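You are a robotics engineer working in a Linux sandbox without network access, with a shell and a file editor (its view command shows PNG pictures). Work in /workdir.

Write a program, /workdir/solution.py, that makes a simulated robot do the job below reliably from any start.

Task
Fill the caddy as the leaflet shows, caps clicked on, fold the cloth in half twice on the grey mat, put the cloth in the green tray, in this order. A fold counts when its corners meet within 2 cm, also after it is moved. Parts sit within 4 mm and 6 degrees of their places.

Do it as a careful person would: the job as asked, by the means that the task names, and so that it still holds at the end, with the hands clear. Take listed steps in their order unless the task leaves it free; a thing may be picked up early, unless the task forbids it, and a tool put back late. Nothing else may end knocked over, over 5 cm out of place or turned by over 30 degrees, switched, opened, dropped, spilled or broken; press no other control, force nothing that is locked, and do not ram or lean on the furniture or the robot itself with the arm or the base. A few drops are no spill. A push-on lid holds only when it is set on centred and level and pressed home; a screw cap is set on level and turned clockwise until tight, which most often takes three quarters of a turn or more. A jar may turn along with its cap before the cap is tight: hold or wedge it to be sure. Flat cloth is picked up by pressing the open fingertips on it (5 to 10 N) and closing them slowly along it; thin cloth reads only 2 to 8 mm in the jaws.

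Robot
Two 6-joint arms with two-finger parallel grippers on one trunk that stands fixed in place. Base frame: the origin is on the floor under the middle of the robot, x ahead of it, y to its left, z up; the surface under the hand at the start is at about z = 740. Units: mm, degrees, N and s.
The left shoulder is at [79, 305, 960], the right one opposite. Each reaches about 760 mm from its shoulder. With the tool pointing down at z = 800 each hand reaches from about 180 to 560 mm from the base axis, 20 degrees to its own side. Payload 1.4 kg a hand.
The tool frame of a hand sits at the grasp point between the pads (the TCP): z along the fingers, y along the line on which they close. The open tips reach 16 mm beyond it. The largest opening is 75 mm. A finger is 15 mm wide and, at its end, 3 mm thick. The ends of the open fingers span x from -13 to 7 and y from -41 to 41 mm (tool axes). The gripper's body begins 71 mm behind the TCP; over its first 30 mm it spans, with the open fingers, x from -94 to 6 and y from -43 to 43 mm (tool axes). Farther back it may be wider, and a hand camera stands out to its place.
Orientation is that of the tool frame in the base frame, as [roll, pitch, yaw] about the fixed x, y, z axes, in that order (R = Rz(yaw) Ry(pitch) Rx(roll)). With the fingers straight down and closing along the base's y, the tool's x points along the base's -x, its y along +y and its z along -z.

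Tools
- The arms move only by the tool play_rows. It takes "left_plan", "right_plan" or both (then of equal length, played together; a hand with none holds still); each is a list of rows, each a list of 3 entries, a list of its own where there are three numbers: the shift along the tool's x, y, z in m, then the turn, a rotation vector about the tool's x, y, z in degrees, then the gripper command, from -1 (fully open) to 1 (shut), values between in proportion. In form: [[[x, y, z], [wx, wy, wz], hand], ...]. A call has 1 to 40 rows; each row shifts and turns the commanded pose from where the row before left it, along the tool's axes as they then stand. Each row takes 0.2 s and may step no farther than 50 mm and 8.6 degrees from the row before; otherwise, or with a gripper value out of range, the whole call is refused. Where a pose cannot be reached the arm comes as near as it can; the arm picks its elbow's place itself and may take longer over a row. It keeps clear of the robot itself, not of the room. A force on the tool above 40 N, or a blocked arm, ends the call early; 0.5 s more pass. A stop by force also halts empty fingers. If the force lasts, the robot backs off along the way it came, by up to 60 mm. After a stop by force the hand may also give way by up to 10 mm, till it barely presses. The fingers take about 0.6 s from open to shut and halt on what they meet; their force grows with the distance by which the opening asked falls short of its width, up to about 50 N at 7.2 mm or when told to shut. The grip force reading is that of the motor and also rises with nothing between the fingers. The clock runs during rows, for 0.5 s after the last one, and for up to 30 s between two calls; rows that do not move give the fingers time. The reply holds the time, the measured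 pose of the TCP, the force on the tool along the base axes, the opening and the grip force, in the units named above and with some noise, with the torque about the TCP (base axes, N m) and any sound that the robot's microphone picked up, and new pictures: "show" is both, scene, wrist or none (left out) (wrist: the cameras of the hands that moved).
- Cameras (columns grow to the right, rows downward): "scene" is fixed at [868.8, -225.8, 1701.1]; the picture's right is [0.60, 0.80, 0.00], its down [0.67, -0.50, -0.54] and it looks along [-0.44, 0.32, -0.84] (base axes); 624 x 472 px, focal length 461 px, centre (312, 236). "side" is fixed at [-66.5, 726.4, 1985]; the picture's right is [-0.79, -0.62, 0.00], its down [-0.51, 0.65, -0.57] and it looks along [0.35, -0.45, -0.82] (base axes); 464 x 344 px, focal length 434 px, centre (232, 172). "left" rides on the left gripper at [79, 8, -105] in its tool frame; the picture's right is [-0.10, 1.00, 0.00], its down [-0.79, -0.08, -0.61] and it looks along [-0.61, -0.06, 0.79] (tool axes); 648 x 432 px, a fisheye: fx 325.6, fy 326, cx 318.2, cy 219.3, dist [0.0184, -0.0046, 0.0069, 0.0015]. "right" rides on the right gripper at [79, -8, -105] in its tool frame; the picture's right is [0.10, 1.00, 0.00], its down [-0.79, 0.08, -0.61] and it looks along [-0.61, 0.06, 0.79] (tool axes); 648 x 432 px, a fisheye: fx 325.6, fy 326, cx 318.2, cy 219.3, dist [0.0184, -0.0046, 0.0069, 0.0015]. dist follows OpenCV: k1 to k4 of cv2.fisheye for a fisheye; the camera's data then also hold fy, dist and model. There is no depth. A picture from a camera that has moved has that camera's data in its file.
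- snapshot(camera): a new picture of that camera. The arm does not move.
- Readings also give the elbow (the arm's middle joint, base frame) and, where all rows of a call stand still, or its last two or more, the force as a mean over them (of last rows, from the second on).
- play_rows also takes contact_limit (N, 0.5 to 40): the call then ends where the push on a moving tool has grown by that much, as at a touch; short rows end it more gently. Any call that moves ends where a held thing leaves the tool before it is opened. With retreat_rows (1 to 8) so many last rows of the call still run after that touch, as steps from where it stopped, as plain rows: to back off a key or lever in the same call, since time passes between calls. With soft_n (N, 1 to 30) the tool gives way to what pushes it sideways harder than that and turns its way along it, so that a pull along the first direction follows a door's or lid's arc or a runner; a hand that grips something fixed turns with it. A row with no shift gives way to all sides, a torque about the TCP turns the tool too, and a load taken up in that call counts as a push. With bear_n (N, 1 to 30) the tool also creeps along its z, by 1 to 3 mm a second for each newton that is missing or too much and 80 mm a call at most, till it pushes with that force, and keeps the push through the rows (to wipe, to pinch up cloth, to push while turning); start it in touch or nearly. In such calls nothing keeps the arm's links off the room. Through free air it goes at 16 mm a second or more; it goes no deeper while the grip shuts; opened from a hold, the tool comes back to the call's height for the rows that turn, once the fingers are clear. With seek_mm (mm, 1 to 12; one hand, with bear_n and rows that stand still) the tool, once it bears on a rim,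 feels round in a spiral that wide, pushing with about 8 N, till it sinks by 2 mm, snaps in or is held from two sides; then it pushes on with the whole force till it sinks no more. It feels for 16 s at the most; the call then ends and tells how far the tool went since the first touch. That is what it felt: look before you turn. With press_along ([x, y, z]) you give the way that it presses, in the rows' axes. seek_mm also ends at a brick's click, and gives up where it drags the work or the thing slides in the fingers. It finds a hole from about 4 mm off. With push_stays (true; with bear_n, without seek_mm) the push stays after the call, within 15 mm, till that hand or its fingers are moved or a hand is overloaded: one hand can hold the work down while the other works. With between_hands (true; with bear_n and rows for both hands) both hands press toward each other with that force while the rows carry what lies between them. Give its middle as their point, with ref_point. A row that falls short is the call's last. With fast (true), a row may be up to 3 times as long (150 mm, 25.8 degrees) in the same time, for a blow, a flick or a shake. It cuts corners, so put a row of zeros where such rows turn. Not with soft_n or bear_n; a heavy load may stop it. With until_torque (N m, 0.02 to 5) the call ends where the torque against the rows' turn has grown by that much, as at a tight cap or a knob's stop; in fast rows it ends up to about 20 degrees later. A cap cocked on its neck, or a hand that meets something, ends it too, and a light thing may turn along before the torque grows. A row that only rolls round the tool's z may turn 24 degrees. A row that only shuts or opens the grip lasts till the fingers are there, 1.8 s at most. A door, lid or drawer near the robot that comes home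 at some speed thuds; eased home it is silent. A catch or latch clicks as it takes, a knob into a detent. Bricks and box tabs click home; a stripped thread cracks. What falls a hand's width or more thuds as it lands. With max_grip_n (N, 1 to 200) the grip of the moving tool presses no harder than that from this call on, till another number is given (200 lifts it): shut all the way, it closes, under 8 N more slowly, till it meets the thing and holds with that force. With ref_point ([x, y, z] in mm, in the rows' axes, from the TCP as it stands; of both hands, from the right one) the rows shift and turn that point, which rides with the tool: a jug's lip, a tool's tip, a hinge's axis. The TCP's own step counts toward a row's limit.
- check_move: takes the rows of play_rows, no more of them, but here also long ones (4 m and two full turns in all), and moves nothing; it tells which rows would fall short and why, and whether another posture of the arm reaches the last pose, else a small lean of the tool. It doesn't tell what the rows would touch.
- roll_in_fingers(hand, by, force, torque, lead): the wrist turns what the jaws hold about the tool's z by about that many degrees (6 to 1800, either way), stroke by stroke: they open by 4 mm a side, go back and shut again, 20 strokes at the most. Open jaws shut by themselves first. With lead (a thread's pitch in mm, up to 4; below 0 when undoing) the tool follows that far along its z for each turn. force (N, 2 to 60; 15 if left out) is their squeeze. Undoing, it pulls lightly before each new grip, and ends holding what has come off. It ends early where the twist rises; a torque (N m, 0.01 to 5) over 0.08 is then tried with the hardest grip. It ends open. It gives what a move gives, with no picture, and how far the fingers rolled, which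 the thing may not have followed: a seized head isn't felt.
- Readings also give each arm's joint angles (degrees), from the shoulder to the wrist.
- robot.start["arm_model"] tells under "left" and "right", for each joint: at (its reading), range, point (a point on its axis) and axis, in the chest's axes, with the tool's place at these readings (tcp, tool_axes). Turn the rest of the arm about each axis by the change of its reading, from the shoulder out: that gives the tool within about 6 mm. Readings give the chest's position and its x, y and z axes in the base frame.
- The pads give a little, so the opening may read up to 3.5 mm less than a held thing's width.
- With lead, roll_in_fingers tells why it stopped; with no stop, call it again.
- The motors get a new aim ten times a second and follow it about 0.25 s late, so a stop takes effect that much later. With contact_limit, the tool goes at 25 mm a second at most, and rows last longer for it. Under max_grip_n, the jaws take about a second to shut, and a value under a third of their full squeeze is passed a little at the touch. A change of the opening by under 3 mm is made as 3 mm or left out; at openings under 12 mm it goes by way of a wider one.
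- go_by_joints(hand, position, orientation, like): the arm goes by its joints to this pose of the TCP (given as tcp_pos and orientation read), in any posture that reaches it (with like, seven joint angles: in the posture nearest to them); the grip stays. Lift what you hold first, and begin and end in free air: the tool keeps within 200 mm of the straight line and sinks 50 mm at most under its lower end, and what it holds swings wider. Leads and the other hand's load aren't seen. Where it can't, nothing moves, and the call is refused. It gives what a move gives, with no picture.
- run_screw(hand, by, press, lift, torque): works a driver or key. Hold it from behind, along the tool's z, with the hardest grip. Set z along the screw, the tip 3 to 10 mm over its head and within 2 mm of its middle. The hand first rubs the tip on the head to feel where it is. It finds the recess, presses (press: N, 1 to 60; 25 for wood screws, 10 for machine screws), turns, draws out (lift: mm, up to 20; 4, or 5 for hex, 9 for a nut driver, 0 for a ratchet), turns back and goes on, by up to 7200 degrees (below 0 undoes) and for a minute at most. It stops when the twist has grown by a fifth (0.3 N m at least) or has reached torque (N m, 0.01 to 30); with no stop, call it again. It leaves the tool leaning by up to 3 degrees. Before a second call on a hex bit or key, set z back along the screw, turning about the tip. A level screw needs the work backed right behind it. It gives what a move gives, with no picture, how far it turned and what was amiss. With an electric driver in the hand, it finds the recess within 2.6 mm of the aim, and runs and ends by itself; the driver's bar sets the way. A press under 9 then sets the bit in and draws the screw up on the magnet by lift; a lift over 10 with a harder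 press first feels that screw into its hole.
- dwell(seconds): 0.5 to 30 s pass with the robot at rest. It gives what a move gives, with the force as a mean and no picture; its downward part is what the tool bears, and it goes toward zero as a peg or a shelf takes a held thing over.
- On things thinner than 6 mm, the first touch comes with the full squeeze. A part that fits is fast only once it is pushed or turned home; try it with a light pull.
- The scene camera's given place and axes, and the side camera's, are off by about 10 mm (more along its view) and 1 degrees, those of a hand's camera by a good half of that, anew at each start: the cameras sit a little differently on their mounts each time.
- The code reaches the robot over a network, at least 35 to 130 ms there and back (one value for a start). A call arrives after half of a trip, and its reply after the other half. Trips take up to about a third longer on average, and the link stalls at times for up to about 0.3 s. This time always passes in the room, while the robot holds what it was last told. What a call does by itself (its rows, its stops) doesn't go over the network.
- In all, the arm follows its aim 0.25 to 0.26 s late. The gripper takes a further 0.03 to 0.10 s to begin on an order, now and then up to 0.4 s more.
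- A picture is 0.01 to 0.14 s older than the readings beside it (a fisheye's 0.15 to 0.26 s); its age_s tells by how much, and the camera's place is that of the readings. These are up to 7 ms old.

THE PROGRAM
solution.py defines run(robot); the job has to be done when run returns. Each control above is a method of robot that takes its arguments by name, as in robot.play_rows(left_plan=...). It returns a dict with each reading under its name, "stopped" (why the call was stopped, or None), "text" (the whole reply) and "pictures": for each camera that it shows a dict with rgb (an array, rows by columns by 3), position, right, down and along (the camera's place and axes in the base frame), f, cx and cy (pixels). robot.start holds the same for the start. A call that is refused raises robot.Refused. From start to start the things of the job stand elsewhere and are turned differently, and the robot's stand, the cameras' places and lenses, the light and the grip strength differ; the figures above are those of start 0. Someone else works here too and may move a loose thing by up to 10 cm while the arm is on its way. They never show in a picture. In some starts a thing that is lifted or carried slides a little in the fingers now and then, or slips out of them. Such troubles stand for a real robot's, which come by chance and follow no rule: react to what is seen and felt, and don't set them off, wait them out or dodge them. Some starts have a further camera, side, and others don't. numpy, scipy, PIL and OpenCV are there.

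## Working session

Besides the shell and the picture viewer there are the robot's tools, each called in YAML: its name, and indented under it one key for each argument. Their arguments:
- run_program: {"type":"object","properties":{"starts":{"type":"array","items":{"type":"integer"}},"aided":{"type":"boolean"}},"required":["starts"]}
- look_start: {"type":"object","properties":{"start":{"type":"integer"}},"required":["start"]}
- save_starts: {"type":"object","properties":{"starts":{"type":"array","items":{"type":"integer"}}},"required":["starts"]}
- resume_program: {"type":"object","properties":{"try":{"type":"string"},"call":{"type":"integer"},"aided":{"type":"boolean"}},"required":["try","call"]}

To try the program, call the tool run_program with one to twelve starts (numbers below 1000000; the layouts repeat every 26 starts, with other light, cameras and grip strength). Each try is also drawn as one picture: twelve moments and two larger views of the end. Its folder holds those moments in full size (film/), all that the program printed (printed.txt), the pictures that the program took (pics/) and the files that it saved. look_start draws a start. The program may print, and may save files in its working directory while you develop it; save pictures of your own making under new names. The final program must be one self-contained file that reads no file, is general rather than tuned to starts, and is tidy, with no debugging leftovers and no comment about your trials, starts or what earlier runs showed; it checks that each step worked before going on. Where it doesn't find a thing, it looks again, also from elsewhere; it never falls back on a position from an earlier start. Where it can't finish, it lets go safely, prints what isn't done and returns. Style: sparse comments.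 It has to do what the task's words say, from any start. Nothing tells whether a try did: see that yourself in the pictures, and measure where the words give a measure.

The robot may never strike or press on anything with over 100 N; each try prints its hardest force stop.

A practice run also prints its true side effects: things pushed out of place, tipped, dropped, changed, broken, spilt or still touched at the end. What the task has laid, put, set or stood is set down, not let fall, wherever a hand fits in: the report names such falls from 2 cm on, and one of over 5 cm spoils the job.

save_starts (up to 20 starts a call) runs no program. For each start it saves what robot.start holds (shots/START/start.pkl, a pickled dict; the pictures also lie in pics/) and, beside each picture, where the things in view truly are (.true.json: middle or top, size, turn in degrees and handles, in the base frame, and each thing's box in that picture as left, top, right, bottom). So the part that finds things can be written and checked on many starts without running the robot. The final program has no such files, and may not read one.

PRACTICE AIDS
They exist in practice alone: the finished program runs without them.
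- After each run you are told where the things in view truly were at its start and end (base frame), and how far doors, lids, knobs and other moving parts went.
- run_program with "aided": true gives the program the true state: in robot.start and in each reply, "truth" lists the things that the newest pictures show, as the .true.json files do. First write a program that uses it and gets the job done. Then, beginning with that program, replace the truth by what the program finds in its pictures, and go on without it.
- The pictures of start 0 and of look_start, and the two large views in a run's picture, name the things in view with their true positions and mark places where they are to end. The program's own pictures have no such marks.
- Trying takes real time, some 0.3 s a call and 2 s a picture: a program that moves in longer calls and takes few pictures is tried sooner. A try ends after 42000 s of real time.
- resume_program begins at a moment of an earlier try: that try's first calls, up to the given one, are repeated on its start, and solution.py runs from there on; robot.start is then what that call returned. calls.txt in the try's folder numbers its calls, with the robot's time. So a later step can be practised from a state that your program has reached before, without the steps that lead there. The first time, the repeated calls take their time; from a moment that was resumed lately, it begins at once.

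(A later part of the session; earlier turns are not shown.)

```bash
cd /workdir; grep -n "@c\|^laid\|^opened\|STOP\|Slip\|stop" runs/186_start1020/out.txt | tr -s ' ' | cut -c1-150 | head -16; echo; grep "@c" runs/186_start1022/out.txt | tr -s ' ' | head -10 | tr '\n' ';'; echo; sed -n '160,182p' runs/186_start1020/calls.txt | cut -c1-160; grep -n "def rear" -A16 dev/cdbg.py
```

```text
77:laid6 166 c3 -21, 170, 1| -22, -33, 6| -31, 14, 6| 261 308 top 30 1.5 2.7 
78:@c0 laid f-39,8 t-39,7
79:@c1 laid f-34,8 t-34,7
80:@c0 open f-36,6 t-39,4
81:@c1 open f-30,5 t-24,13
82:@c0 iron f-20,5 t-22,4
83:@c1 iron f-10,2 t-23,13
84:@c0 iron f-11,5 t-19,4
85:@c1 iron f-2,2 t-23,13
86:@c0 up f-12,40 t13,13 v-22
87:@c1 up f-5,40 t-23,13 v34
88:opened 178 c3 -21, 170, 1| 25, -1, 12| -0, 41, 12| 262 308 top 30 42.2 42.2 
122:laid15 274 c3 -9,-111, 9| -44, 16, 21| 0, 31, 13| -39, 22, 8| SPREAD 52 xy 47 top 31 2.7 74.9 
123:@c3 laid f-46,10 t-44,9
124:@c3 open f-44,12 t-33,13
125:@c3 iron f-17,4 t-32,13

@c0 laid f-33,7 t-33,9;@c1 laid f-30,6 t-30,5;@c0 open f-31,6 t-13,12;@c1 open f-28,6 t-21,14;@c0 iron f-17,3 t-11,2;@c1 iron f-12,3 t-6,2;@c0 iron f-9,3 t-11,1;@c1 iron f-5,3 t-6,1;@c0 up f-11,44 t-11,3 v-2;@c1 up f-6,42 t-9,12 v-5;
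160 331.7 s play_rows
161 333.5 s play_rows
162 334.8 s play_rows
163 335.6 s play_rows
164 336.5 s play_rows
165 337.3 s play_rows
166 338.1 s play_rows
167 343.7 s play_rows
168 345.4 s play_rows
169 346.2 s play_rows
170 347.0 s play_rows
171 348.8 s play_rows
172 350.0 s play_rows
173 351.3 s play_rows
174 352.7 s play_rows
175 353.9 s play_rows
176 355.1 s play_rows
177 356.5 s play_rows
178 357.8 s play_rows
179 362.0 s play_rows
180 365.3 s play_rows
181 366.9 s play_rows
182 367.7 s play_rows
```

```bash
cd /workdir && grep -n "def rear" -A14 dev/*.py | cut -c1-220 | head -30; ./cv.sh 3 '186_start1020/v_1[345][05]*' '186_start1020/v_182*' '186_start1020/v_216*'; cat src/g_motion.py | sed -n '1,152p'
```

```text
PARK = {'left': np.array([10., -28., 98., 85., 0., 0.]), 'right': np.array([-25., -28., 98., 85., 0., 0.])}
EFFORT = np.array([1.5, 1.5, 1., .7, .7, .4])
ROBOT = [box(-100, 170, -430, 430, 785, 860), rod(860, 1800, 50)] + [rod(-100, 40, 62).at(Pose(p)) for p in SHOULDER.values()]


def jaw(width):
    return float(np.clip(1 - 2 * width / OPEN, -1, 1))


def resample(values, times):
    return np.stack([np.interp(times, np.arange(len(values)), column) for column in np.transpose(values)], -1)


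class Motion:
    """Moves the arms among the obstacles."""

    def __init__(self, robot):
        self.robot = robot
        self.left, self.right = self.arms = [Arm(side, robot.start) for side in ('left', 'right')]
        self.fixtures, self.things = [], []
        self.chance = np.random.default_rng(1)
        self.snaps = 0

    def other(self, arm):
        return self.right if arm is self.left else self.left

    def scenery(self, skip=()):
        return [solid for thing in self.things if thing not in skip and all(thing is not arm.held for arm in self.arms)
                for solid in thing.solids()]

    def obstacles(self, arm, skip=()):
        return self.fixtures + [solid.at(arm.base) for solid in ROBOT] + self.scenery(skip)

    def play(self, orders, grips=None, **options):
        """Sends each arm its motor orders, cut into rows that the robot accepts."""
        if not all(np.isfinite(o).all() for o in orders.values()):
            raise Stuck('a pose is out of reach')
        orders = {arm: np.clip(o, Q_LOW + .3, Q_HIGH - .3) for arm, o in orders.items()}
        sizes = [np.maximum(norm(shift) / 42, norm(swing) / 7.5) for shift, swing in (arm.steps(o) for arm, o in orders.items())]
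        times = np.concatenate([k + np.arange(1, n + 1) / n for k, n in enumerate(np.max(sizes, 0).astype(int) + 1)])
        rows = {arm: resample(np.c_[np.r_[[arm.order], o], np.r_[arm.grip, [arm.grip] * len(o) if grips is None else grips]], times)
                for arm, o in orders.items()}
        for part in np.array_split(np.arange(len(times)), (len(times) + 39) // 40):
            plans = {arm.side + '_plan': arm.rows(r[part, :6], r[part, 6]) for arm, r in rows.items()}
            try:
                reply = self.robot.play_rows(**plans, **options)
            except self.robot.Refused as refusal:
                raise Stuck(str(refusal))
            self.snaps += any(line.startswith('heard') and ('snap' in line or 'click' in line) for line in reply['text'].splitlines())
            for arm, r in rows.items():
                arm.order, arm.grip = r[part[-1], :6], r[part[-1], 6]
                arm.read(reply)
            if reply['stopped'] or 'fell short' in reply['text'] or 'out of reach' in reply['text']:
                for arm in rows:
                    arm.order = arm.q.copy()
                if not reply['stopped']:
                    raise Short('a pose was out of reach')
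                raise (Slipped if 'held thing' in reply['text'] else Halted)(reply['stopped'])
        return reply

    def follow(self, paths, free=True):
        """Takes the arms along paths of joint angles; in free air, what they miss corrects the next orders."""
        self.play({arm: arm.orders(path) for arm, path in paths.items()})
        for arm, path in paths.items():
            if free and arm.force[2] < 6:
                arm.order = arm.order + .4 * np.clip(arm.q - path[-1], -1.5, 1.5)

    def glide(self, arm, goal, step=20., free=True):
        path = arm.line(goal, step)
        if arm.slack(path).min() < -1:
            raise Stuck('a straight move is out of reach')
        self.follow({arm: path}, free)

    def nudge(self, arm, shift, point=(0., 0., 0.), rows=1, free=True):
        """Shifts a point of the tool a little, by the three strong joints, which move more finely than the wrist."""
        change = np.linalg.solve(arm.levers(point)[:, :3], shift)
        moved = np.r_[np.abs(change) > .025, [False] * 3]
        path = arm.q + np.outer(np.arange(1, rows + 1) / rows, np.r_[change, 0, 0, 0] * moved)
        self.play({arm: np.where(moved, arm.orders(path), arm.order)})
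        if free and arm.force[2] < 6:
            arm.order = arm.order + .5 * moved * np.clip(arm.q - path[-1], -1, 1)

    def settle(self, arm, target, point=(0., 0., 0.), within=.7, tries=4):
        for _ in range(tries):
            miss = target - (arm.tool() * Pose(point)).p
            if norm(miss * [1, 1, .5]) < within:
                break
            self.nudge(arm, miss, point, int(norm(miss) / 10) + 1)

    def grip(self, arm, width, rows=4, **options):
        for _ in range(3):
            with suppress(Halted):
                return self.play({arm: [arm.order] * rows}, [jaw(width)] * rows, **options)
        raise Stuck('the fingers do not move')

    def bearing_on(self, arm, force, point):
        """Motor orders with which a point of the tool pushes with a force on what it touches."""
        give = np.degrees(force @ arm.levers(point)) / STIFFNESS
        arm.lead = np.sign(give)
        return arm.q + give + STICTION * np.tanh(give / .3)

    def look(self, arm):
        reply = self.play({arm: [arm.order]}, show='wrist')
        return View(arm, reply['pictures'][arm.side]['rgb'])

    def route(self, arm, goal, margin=25.):
        """Joint angles to pass on a free way to the goal."""
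        solids, load = self.obstacles(arm) + self.other(arm).solids(), arm.load()
        ends = np.array([arm.q, goal])
        tools = arm.tool(ends)
        near = gap(solids, arm.balls(ends, arm.opening, load), margin)
        if near[1] < -8:
            raise Stuck('something is in the way of the arm')

        def clear(q):
            way = norm(arm.tool(q).p[:, None] - tools.p)
            need = np.minimum((near + .2 * way).min(1), margin) - 2
            return (gap(solids, arm.balls(q, arm.opening, load), margin) >= need) & (arm.slack(q) >= min(0, arm.slack(ends).min()))

        nodes = [ends - [0, lift, 0, 0, 0, 0] for lift in (5, 10, 17, 25, 35)]
        nodes += [arm.joints(tools.shifted(way * d)) for d in (30, 70, 130) for way in (UP, -tools.R[..., 2], UP - tools.R[..., 2])]
        nodes += [np.c_[ends[:, 0], [PARK[arm.side][1:]] * 2]]
        nodes += [ends - [0, 12, 0, 0, 0, 0] + self.chance.normal(0, 12, (2, 6)) / EFFORT for _ in range(20)]
        nodes = np.concatenate(nodes)
        nodes = nodes[arm.slack(nodes) > 0]
        nodes = np.r_[ends, nodes[clear(nodes)]]
        cost, passed = norm((nodes[:, None] - nodes) * EFFORT) + 4, set()
        while True:
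            length, before = sparse.csgraph.dijkstra(cost, False, 1, True)
            if np.isinf(length[0]):
                raise Stuck('there is no free way for the arm')
            way = [0]
            while way[-1] != 1:
                way.append(before[way[-1]])
            for a, b in zip(way, way[1:]):
                if (a, b) not in passed and not clear(np.linspace(nodes[a], nodes[b], int(cost[a, b] / 1.5) + 2)).all():
                    cost[a, b] = cost[b, a] = 0
                    break
                passed.add((a, b))
            else:
                return nodes[way[1:]]

    def travel(self, arm, goal):
        for _ in range(3):
            with suppress(Short):
                if np.abs(goal - arm.q).max() > 1:
                    self.follow({arm: arm.sweep(self.route(arm, goal))})
                return
        raise Stuck('a pose is out of reach')

    def park(self, arm):
        self.travel(arm, PARK[arm.side])
```

View /workdir/tmp/a.png

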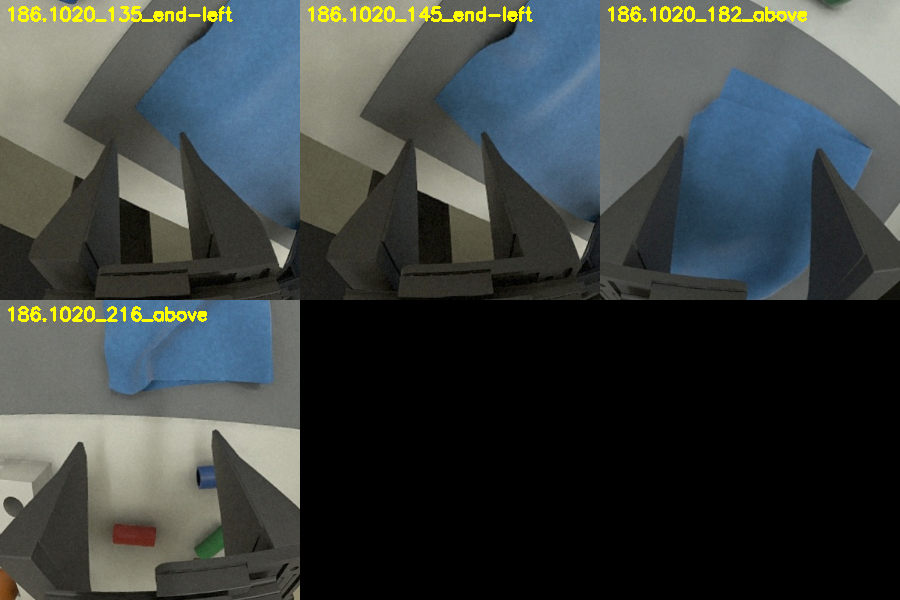

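```bash
cd /workdir
cat > tmp/e.py <<'E'
from ed import *
f='src/m_cloth.py'
sub(f,"22 * UP + K('r0', 5) * way), self.holding(arm, level(arm.grasp + K('r1', 42) * way, MAT + K('r2', 38))","22 * UP + 2 * way), self.holding(arm, level(arm.grasp + 17 * way, MAT + 62)")
sub(f,"PEEL = [(-178, 80, 50, 40), (-130, 95, 55, 5),","PEEL = [(-215, 35, 100, 45), (-170, 65, 105, 35), (-125, 75, 95, 5),")
E
PYTHONPATH=. python3 tmp/e.py
cat > t169.py <<'E'
import glob,re,sys,numpy as np
n=0;ok=[]
for d in sorted(sum([glob.glob(f'runs/{p}_start*') for p in sys.argv[1:]],[])):
    try: L=[re.sub(r' +',' ',l).strip() for l in open(d+'/out.txt',errors='ignore')]
    except: continue
    i=[k for k,l in enumerate(L) if l.startswith('FOLD_ONCE')]
    if not i: continue
    A=L; L=L[:i[0]+1]; G=lambda t:[l for l in L if l.startswith(t)]
    pc=G('pinch'); pin=G('pin [')
    if not pc: continue
    n+=1; s=int(d.split('start')[1].split('_')[0])
    end=[l for l in A if 'SPREAD' in l]
    t=lambda l:'|'.join(re.sub(' ','',p) for p in l.split('|')[1:3])
    dr=G('drawn'); top=G('end ')[0].split('top ')[1].split()[0]
    for p,q in zip(pc[:2],pin): w=p.split(); ok.append((w[1]=='left',bool(dr),float(w[-1])>1.25,int(re.findall(r'-?\d+',q)[0]),float(w[5]),float(w[6]),float(w[11])))
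    o=np.array([x.split(',') for x in t(G('opened')[0]).split('|')],float)
    if len(pc)>2 or np.abs(o[:,:2]-[[-8,-8],[-11,2]]).max()>9:
        print(d[5:].replace('_start','.'),'L%d'%(s%26),dr[0].split()[0] if dr else '-','top',top,*['%s t%s p%s z%s,%s sl%s o%s;'%(w[1][0],w[3],re.sub(' +',',',q[4:].strip()),w[5],w[6],w[11],w[13]) for p,q in zip(pc,pin) for w in [p.split()]],'op',t(G('opened')[0]),'E',re.search(r'SPREAD (\d+)',end[-1])[1] if end else '-')
print(n); ok=np.array(ok,float)
for l in (1,0):
  for dr in (0,1):
    m=(ok[:,0]==l)&(ok[:,1]==dr); print('left' if l else 'right','drawn' if dr else '',m.sum(),'missed',(ok[m,2]==0).sum(),np.median(ok[m,3:],0).round(1))
E
python3 t169.py '16[3-6]' 171 178 '18?'
```

```text
163.54 L2 drawn25,0 top 16 l t9 p[30.,-1.] z0.7,1.6 sl0.1 o0.0; r t4 p[34.,1.] z-1.5,1.0 sl2.3 o2.6; l t15 p[,26.,-10.] z0.9,1.7 sl2.4 o1.6; op -12,3,14|-6,11,2 E 38
163.59 L7 - top 17 l t2 p[27.,-1.] z-0.3,0.4 sl3.1 o0.0; r t5 p[34.,3.] z-1.7,0.4 sl5.9 o1.9; l t3 p[27.,-3.] z-0.9,0.1 sl4.4 o3.0; op 2,2,2|-2,13,10 E 18
164.68 L16 - top 16 l t2 p[30.,-2.] z-0.5,0.5 sl-0.1 o1.6; r t1 p[33.,-1.] z0.3,0.6 sl-1.6 o0.0; r t1 p[34.,-2.] z0.4,0.7 sl-2.0 o2.6; op -5,-5,9|-3,5,11 E 7
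164.69 L17 - top 16 l t2 p[31.,-4.] z-0.3,0.5 sl2.6 o1.6; r t5 p[33.,-0.] z-2.5,0.1 sl4.4 o1.9; op -3,3,4|-10,14,11 E 20
164.76 L24 - top 16 l t2 p[30.,-2.] z-0.3,0.6 sl2.9 o3.0; r t4 p[33.,-1.] z-0.7,1.4 sl4.6 o3.0; op -11,0,3|-7,14,11 E 23
165.27 L1 drawn-3,43 top 20 l t25 p[29.,-0.] z-2.3,-1.1 sl-1.0 o0.8; r t3 p[32.,-2.] z-1.8,-0.2 sl-0.2 o1.7; l t28 p[30.,-3.] z-1.9,-0.5 sl-2.6 o0.0; l t31 p[28.,-6.] z-2.0,-0.4 sl-3.3 o3.1; op 1,-2,1|-4,3,2 E 27
171.1004 L16 - top 16 l t2 p[31.,-4.] z-0.4,0.5 sl1.9 o1.8; r t1 p[34.,-1.] z0.1,0.7 sl-4.3 o0.0; r t2 p[32.,-1.] z-0.0,0.4 sl2.5 o2.0; op 1,-3,4|-7,8,11 E 13
178.1015 L1 drawn-3,43 top 20 l t25 p[31.,-2.] z-3.5,-2.3 sl-1.4 o1.7; r t2 p[34.,-3.] z-1.8,-0.3 sl-1.0 o3.4; op 24,-19,0|-4,3,2 E 10
181.94 L16 - top 16 l t2 p[29.,-2.] z-0.4,0.5 sl1.3 o1.7; r t1 p[32.,-2.] z0.3,0.7 sl-2.0 o0.0; r t1 p[30.,-1.] z0.1,0.5 sl1.6 o2.4; op -6,-10,10|-10,1,8 E 28
181.98 L20 drawn65,0 top 31 l t3 p[30.,-0.] z0.4,1.0 sl1.4 o0.0; r t5 p[34.,-2.] z0.8,0.7 sl5.5 o2.6; l t6 p[16.,-8.] z0.3,0.9 sl2.1 o0.0; l t3 p[29.,-4.] z0.6,1.0 sl2.3 o3.3; op 10,1,10|-10,30,13 E 14
183.1008 L20 drawn63,0 top 31 l t6 p[30.,-1.] z0.6,1.3 sl0.9 o0.7; r t5 p[34.,-3.] z0.7,0.6 sl2.4 o2.5; l t6 p[13.,-7.] z0.8,1.2 sl1.3 o2.5; op 10,-12,6|-8,7,10 E 11
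184.1015 L1 drawn-3,43 top 20 l t25 p[29.,-0.] z-2.8,-1.5 sl-1.6 o0.9; r t3 p[33.,-4.] z-1.5,-0.1 sl2.1 o2.7; l t27 p[26.,1.] z-3.3,-2.2 sl-0.8 o2.9; l t29 p[32.,1.] z-3.2,-1.7 sl-1.9 o2.7; op -8,-6,2|-11,3,11 E 16
184.1019 L5 drawn33,0 top 19 l t3 p[31.,-2.] z-0.9,0.1 sl2.5 o2.8; r t2 p[33.,-1.] z0.9,1.0 sl4.0 o2.0; op 3,-2,5|-6,3,10 E 11
184.1020 L6 drawn37,1 top 20 l t3 p[33.,0.] z0.8,1.3 sl3.1 o0.0; r t4 p[33.,-1.] z0.9,1.3 sl3.5 o1.9; l t10 p[,38.,-12.] z0.7,1.2 sl4.2 o0.0; l t6 p[35.,-1.] z0.7,0.9 sl4.7 o8.4; op 4,-12,4|-8,7,10 E 19
186.1015 L1 drawn-3,43 top 19 l t31 p[29.,-1.] z-3.2,-2.0 sl-1.3 o0.9; r t2 p[32.,-2.] z-1.9,-0.4 sl0.3 o2.3; l t29 p[29.,-1.] z-3.3,-2.0 sl-2.0 o2.5; op -4,-8,2|-9,1,2 E 15
186.1019 L5 drawn33,0 top 19 l t3 p[30.,-1.] z-0.1,0.5 sl2.7 o1.7; r t1 p[34.,-1.] z0.6,0.8 sl4.5 o2.5; l t6 p[29.,-4.] z-0.3,0.3 sl1.4 o2.5; op -8,-7,3|-10,4,11 E 17
186.1020 L6 drawn39,1 top 23 l t1 p[31.,-1.] z0.8,1.0 sl2.4 o0.0; r t4 p[32.,1.] z1.4,1.4 sl5.1 o2.7; l t6 p[30.,-1.] z0.6,1.1 sl1.7 o0.0; l t7 p[33.,4.] z0.5,1.0 sl5.3 o1.9; op 25,-1,12|-0,41,12 E 31
126
left  63 missed 1 [30.  -0.3  0.6  2.6]
left drawn 63 missed 8 [30.   0.1  0.8  2.5]
right  63 missed 3 [33.  -1.   0.4  3. ]
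right drawn 63 missed 0 [33.  -0.2  0.8  3.5]
```

```bash
cd /workdir && cat > t170.py <<'E'
import glob,re,sys,numpy as np
R=[]
for d in sorted(sum([glob.glob(f'runs/{p}_start*') for p in sys.argv[1:]],[])):
    try: L=[re.sub(r' +',' ',l).strip() for l in open(d+'/out.txt',errors='ignore')]
    except: continue
    i=[k for k,l in enumerate(L) if l.startswith('insets')]
    if not i: continue
    n=re.search(r"'n': '?(\w+)",' '.join(L[:3])); n=n[1] if n else ''
    L=L[:i[0]+1]; G=lambda t:[l for l in L if l.startswith(t)]
    s=int(d.split('start')[1].split('_')[0])
    for p,q in zip(G('pinch')[:2],G('pin [')):
        w=p.split(); R.append((w[1][0],s%26,round(float(w[6])-float(w[5]),1),round(float(w[8])-float(w[5]),1),float(w[11]),float(w[13]),int(re.findall(r'-?\d+',q)[0])))
D=np.array([r[2:] for r in R])
for a,b in zip([-1,.35,.55,.75,.95,1.2,1.6,2.2],[.35,.55,.75,.95,1.2,1.6,2.2,9]):
    for h in 'lr':
        m=(D[:,0]>=a)&(D[:,0]<b)&np.array([r[0]==h for r in R]); print(h,a,b,m.sum(),'miss',(D[m,3]<1.25).sum(),end='   ')
    print()
for l in (6,16,20,5):
  for h in 'lr': print(l,h,' '.join('p%d d%.1f sl%.0f o%.1f;'%(r[6],r[2],r[4],r[5]) for r in R if r[:2]==(h,l)))
E
python3 t170.py '15[4-9]' '16?' '17?' '18?' | fold -w 220; cat dev/cgo.py; grep -n "STICTION\|STIFFNESS" src/*.py | head -8 | cut -c1-200; grep -n "def relax" -A8 src/*.py | cut -c1-200;  grep -n "def orders" -A14 src/c_arm.py | cut -c1-200
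```

```text
l -1 0.35 3 miss 1   r -1 0.35 26 miss 1   
l 0.35 0.55 14 miss 3   r 0.35 0.55 14 miss 1   
l 0.55 0.75 50 miss 3   r 0.55 0.75 26 miss 1   
l 0.75 0.95 59 miss 2   r 0.75 0.95 29 miss 0   
l 0.95 1.2 26 miss 0   r 0.95 1.2 8 miss 0   
l 1.2 1.6 8 miss 3   r 1.2 1.6 7 miss 0   
l 1.6 2.2 2 miss 0   r 1.6 2.2 13 miss 0   
l 2.2 9 10 miss 3   r 2.2 9 49 miss 0   
6 l p29 d2.4 sl3 o0.0; p30 d2.5 sl2 o1.5; p29 d0.6 sl5 o1.5; p32 d0.5 sl3 o1.8; p28 d0.5 sl5 o1.5; p33 d0.5 sl3 o0.0; p31 d0.2 sl2 o0.0;
6 r p35 d0.5 sl4 o3.2; p33 d0.3 sl5 o1.9; p30 d0.3 sl5 o1.9; p31 d0.0 sl3 o1.8; p33 d0.6 sl5 o2.7; p33 d0.4 sl4 o1.9; p32 d0.0 sl5 o2.7;
16 l p30 d1.0 sl-0 o1.6; p31 d0.9 sl2 o1.8; p29 d0.9 sl1 o1.7;
16 r p33 d0.3 sl-2 o0.0; p34 d0.6 sl-4 o0.0; p32 d0.4 sl-2 o0.0;
20 l p28 d3.0 sl-10 o0.0; p30 d0.8 sl2 o1.9; p29 d0.3 sl3 o2.0; p30 d0.6 sl1 o0.0; p29 d0.6 sl2 o1.6; p30 d0.7 sl1 o0.7; p31 d0.8 sl1 o2.0;
20 r p32 d1.7 sl6 o2.4; p34 d-0.1 sl2 o2.6; p34 d0.2 sl2 o1.8; p34 d-0.1 sl6 o2.6; p32 d-0.3 sl5 o1.9; p34 d-0.1 sl2 o2.5; p34 d0.0 sl2 o2.3;
5 l p28 d2.5 sl-3 o0.0; p31 d0.9 sl3 o3.1; p29 d1.0 sl2 o1.5; p30 d0.6 sl3 o1.7; p31 d1.0 sl2 o2.8; p29 d0.7 sl2 o1.7; p30 d0.6 sl3 o1.7;
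5 r p30 d0.3 sl6 o1.8; p32 d0.1 sl4 o2.0; p32 d0.1 sl3 o1.9; p33 d0.3 sl5 o2.5; p33 d0.1 sl4 o2.0; p33 d0.1 sl3 o2.5; p34 d0.2 sl4 o2.5;
def run(robot):
    robot = Rec(robot); t0 = time.time(); S = os.getcwd().split('start')[-1].split('_')[0]; f = '/workdir/tmp/cal/%s.pkl' % S
    try:
        pick_variant(); THICK.update(K('thick', {})); PRESS.update(K('press', {}))
        if robot.start['clock'] > 1: b = restore(Folder, robot); b.__dict__.setdefault('snaps', 0)
        elif os.path.exists(f):
            b = Folder.__new__(Folder); b.__dict__.update(undump(f, robot)); b.__dict__.setdefault('snaps', 0)
            for a in b.arms: a.lead[:] = 0; a.grip = -1.; a.read(robot.start); a.order = a.q.copy()
            b.park(b.right); b.park(b.left)
        else: b = Folder(robot); b.calibrate(); dump(b.__dict__, f)
        if not b.things:
            b.furnish()
            if b.bottle.pose.p[1] < b.mat.p[1] + 275 or S == "5": b.find(b.caddy); b.place(b.bottle); b.park(b.left); b.park(b.right); log('CLEARED')
        b.fixtures[0] = box(-2000, 2000, -2000, 2000, 0, TABLE + 22); stage = getattr(b, 'stage', 0)
        for k, name in enumerate(K('steps', ['fold_once', 'fold_again', 'stow'])):
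            if k < stage: continue
            getattr(b, name)(); b.park(b.left); b.park(b.right); b.shot(name); b.tell(name.upper()); b.stage = k + 1; checkpoint(b, name.replace('_', '-'))
    except Stuck as e: log('STUCK', e, *[f.name for f in traceback.extract_tb(e.__traceback__)][2:])
    except Exception: print(traceback.format_exc()[-300:]); log(traceback.format_exc())
    print('calls', robot.n, 'real %.0f' % (time.time() - t0))
src/c_arm.py:3:STICTION = np.array([.24, .25, .2, .15, .15, .15])
src/c_arm.py:4:STIFFNESS = np.radians([80e3, 80e3, 80e3, 10e3, 10e3, 10e3])
src/c_arm.py:143:            orders.append(last + STICTION * self.lead)
src/g_motion.py:98:        give = np.degrees(force @ arm.levers(point)) / STIFFNESS
src/g_motion.py:100:        return arm.q + give + STICTION * np.tanh(give / .3)
src/j_hands.py:332:        start, arm.lead = arm.order + STICTION * (lead - arm.lead), lead
src/j_hands.py:99:    def relax(self, arm):
src/j_hands.py-100-        self.play({arm: np.linspace(arm.order, arm.q, 4)[1:]})
src/j_hands.py-101-        arm.lead[:] = 0
src/j_hands.py-102-
src/j_hands.py-103-    def take(self, thing, stance):
src/j_hands.py-104-        arm, planned = stance.arm, thing.pose
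src/j_hands.py-105-        self.park(self.other(arm))
src/j_hands.py-106-        self.grip(arm, stance.opening, 1)
src/j_hands.py-107-        self.travel(arm, arm.joints(stance.tool.shifted(stance.way)))
136:    def orders(self, path):
137-        """Motor orders for a path: each joint is led by as much as friction keeps it back."""
138-        orders, last = [], self.q
139-        for q in path:
140-            moved = np.abs(q - last) > .02
141-            self.lead = np.where(moved, np.sign(q - last), self.lead)
142-            last = np.where(moved, q, last)
143-            orders.append(last + STICTION * self.lead)
144-        return np.array(orders)
145-
146-    def steps(self, orders):
147-        poses = Pose(*forward(self.side, np.r_[[self.order], orders]))
148-        steps = poses[:-1].inv() * poses[1:]
149-        return steps.p, turn_of(steps.R)
150-
```

```bash
cd /workdir; grep -n "^MAT\|MAT_HALF =" src/*.py; grep -n "^PEEL" src/m_cloth.py; for r in 164_start68 171_start1004 181_start94 183_start1008 184_start1020 186_start1015; do echo $r $(grep -o "grey mat top \[[^]]*\]" runs/$r/text.txt | head -1) $(grep -o "its own corners \[\[[^%]*\]\]" runs/$r/text.txt | head -1); done; ./cv.sh 4 '171_start1004/v_*end-right*' '181_start94/v_*end-right*' '183_start1008/v_*end-left*' '184_start1020/v_1[57][25]*end-left*'
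```

```text
src/b_shapes.py:2:MAT, MAT_HALF = 742., 190.
3:PEEL = [(-215, 35, 100, 45), (-170, 65, 105, 35), (-125, 75, 95, 5), (-70, 55, 80, -35), (-40, 25, 72, -45), (-15, 10, 40, -45)]
164_start68
171_start1004
181_start94
183_start1008
184_start1020
186_start1015
```

View /workdir/tmp/a.png

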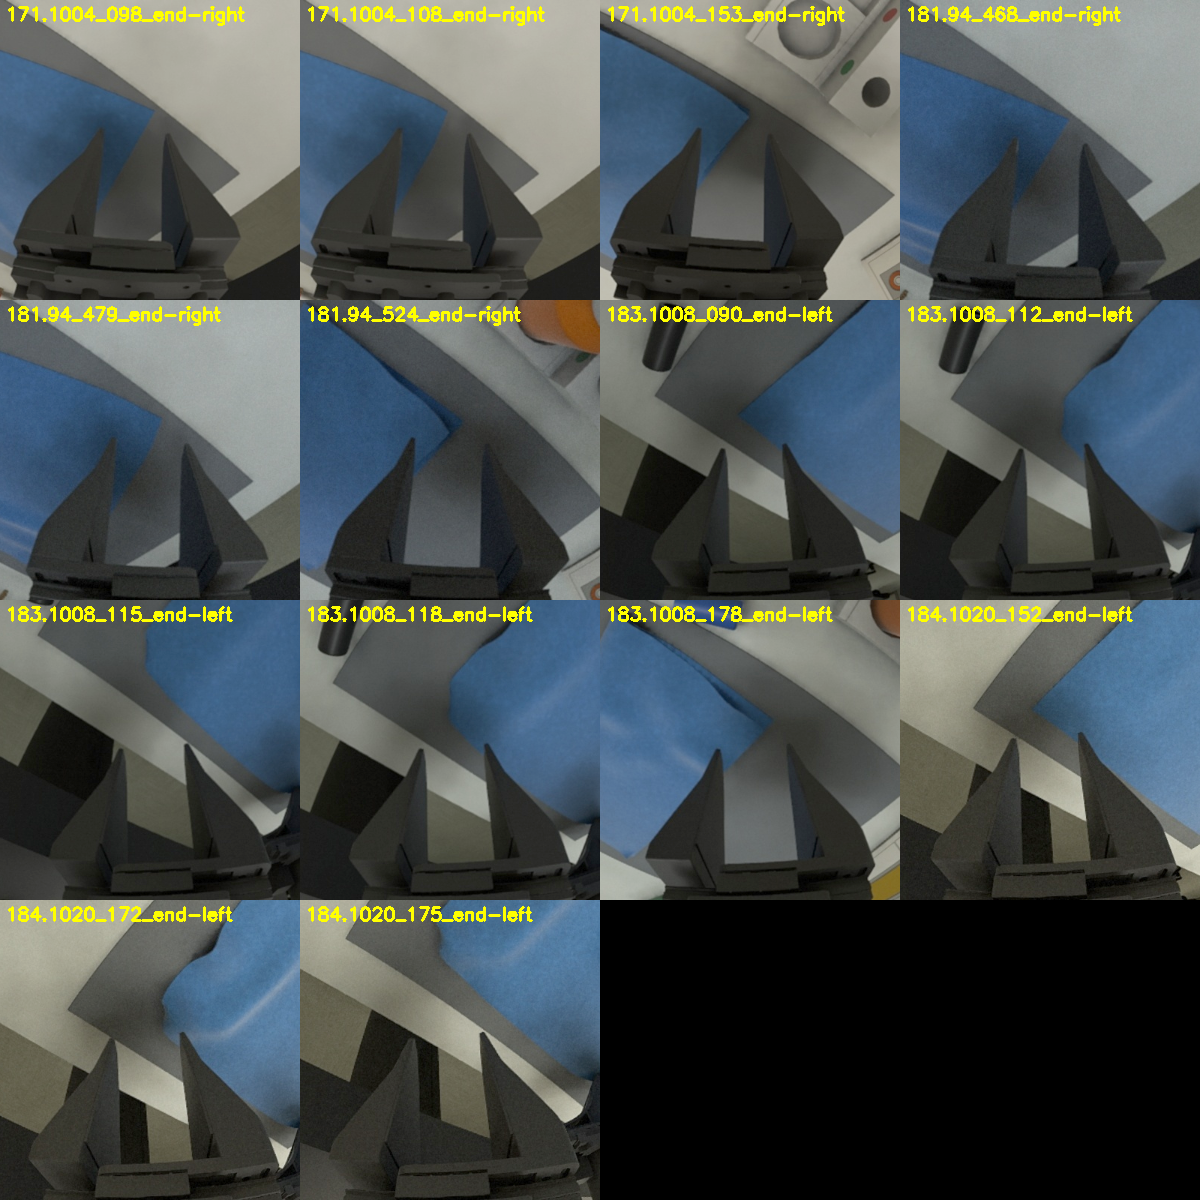

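```bash
cd /workdir && cat > t171.py <<'E'
import glob,json,numpy as np
for s in range(26):
    f=glob.glob(f'shots/{s}/**/*scene*.true.json',recursive=True)
    if not f: continue
    T=json.load(open(f[0])); T=T if isinstance(T,list) else T.get('things',T)
    g=lambda n:[t for t in T if t['name']==n][0]
    c=g('cloth'); C=np.array([v for k,v in c.items() if 'corner' in k][0]); m=np.array(g('grey mat')['top'])
    print(s,m[:2].round().astype(int),*(C[:2,:2]-m[:2]).round().astype(int),end='; ')
E
python3 t171.py | tr -s ' ' | fold -w 200; ./var.sh none "[dict(thick={1:2.3},n='T')]" dbg cdbg cgo
```

```text
0 [484 45] [ 96 151] [-211 124]; 1 [ 584 -255] [154 169] [-151 122]; 2 [484 -5] [127 125] [-181 106]; 3 [484 -5] [114 144] [-191 97]; 4 [484 45] [164 168] [-143 144]; 5 [ 434 -105] [118 172] [-189 147
]; 6 [434 -5] [112 170] [-195 144]; 7 [484 -55] [155 136] [-153 116]; 8 [484 45] [-122 163] [-136 -142]; 9 [484 -5] [127 134] [-181 141]; 10 [484 -5] [168 165] [-139 134]; 11 [484 -5] [128 149] [-181 
159]; 12 [534 95] [136 158] [-171 132]; 13 [484 45] [126 124] [-182 104]; 14 [484 -55] [187 122] [-122 125]; 15 [484 -55] [108 122] [-200 107]; 16 [ 434 -105] [151 168] [-153 113]; 17 [484 -55] [156 1
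59] [-147 101]; 18 [584 -5] [136 158] [-171 132]; 19 [484 -5] [140 153] [-162 92]; 20 [434 -55] [ 83 161] [-220 106]; 21 [484 -55] [179 131] [-129 111]; 22 [ 534 -105] [181 182] [-126 149]; 23 [ 484 -
105] [ 92 143] [-215 118]; 24 [ 434 -105] [189 129] [-119 115]; 25 [484 -55] [135 192] [-171 161]; 
```

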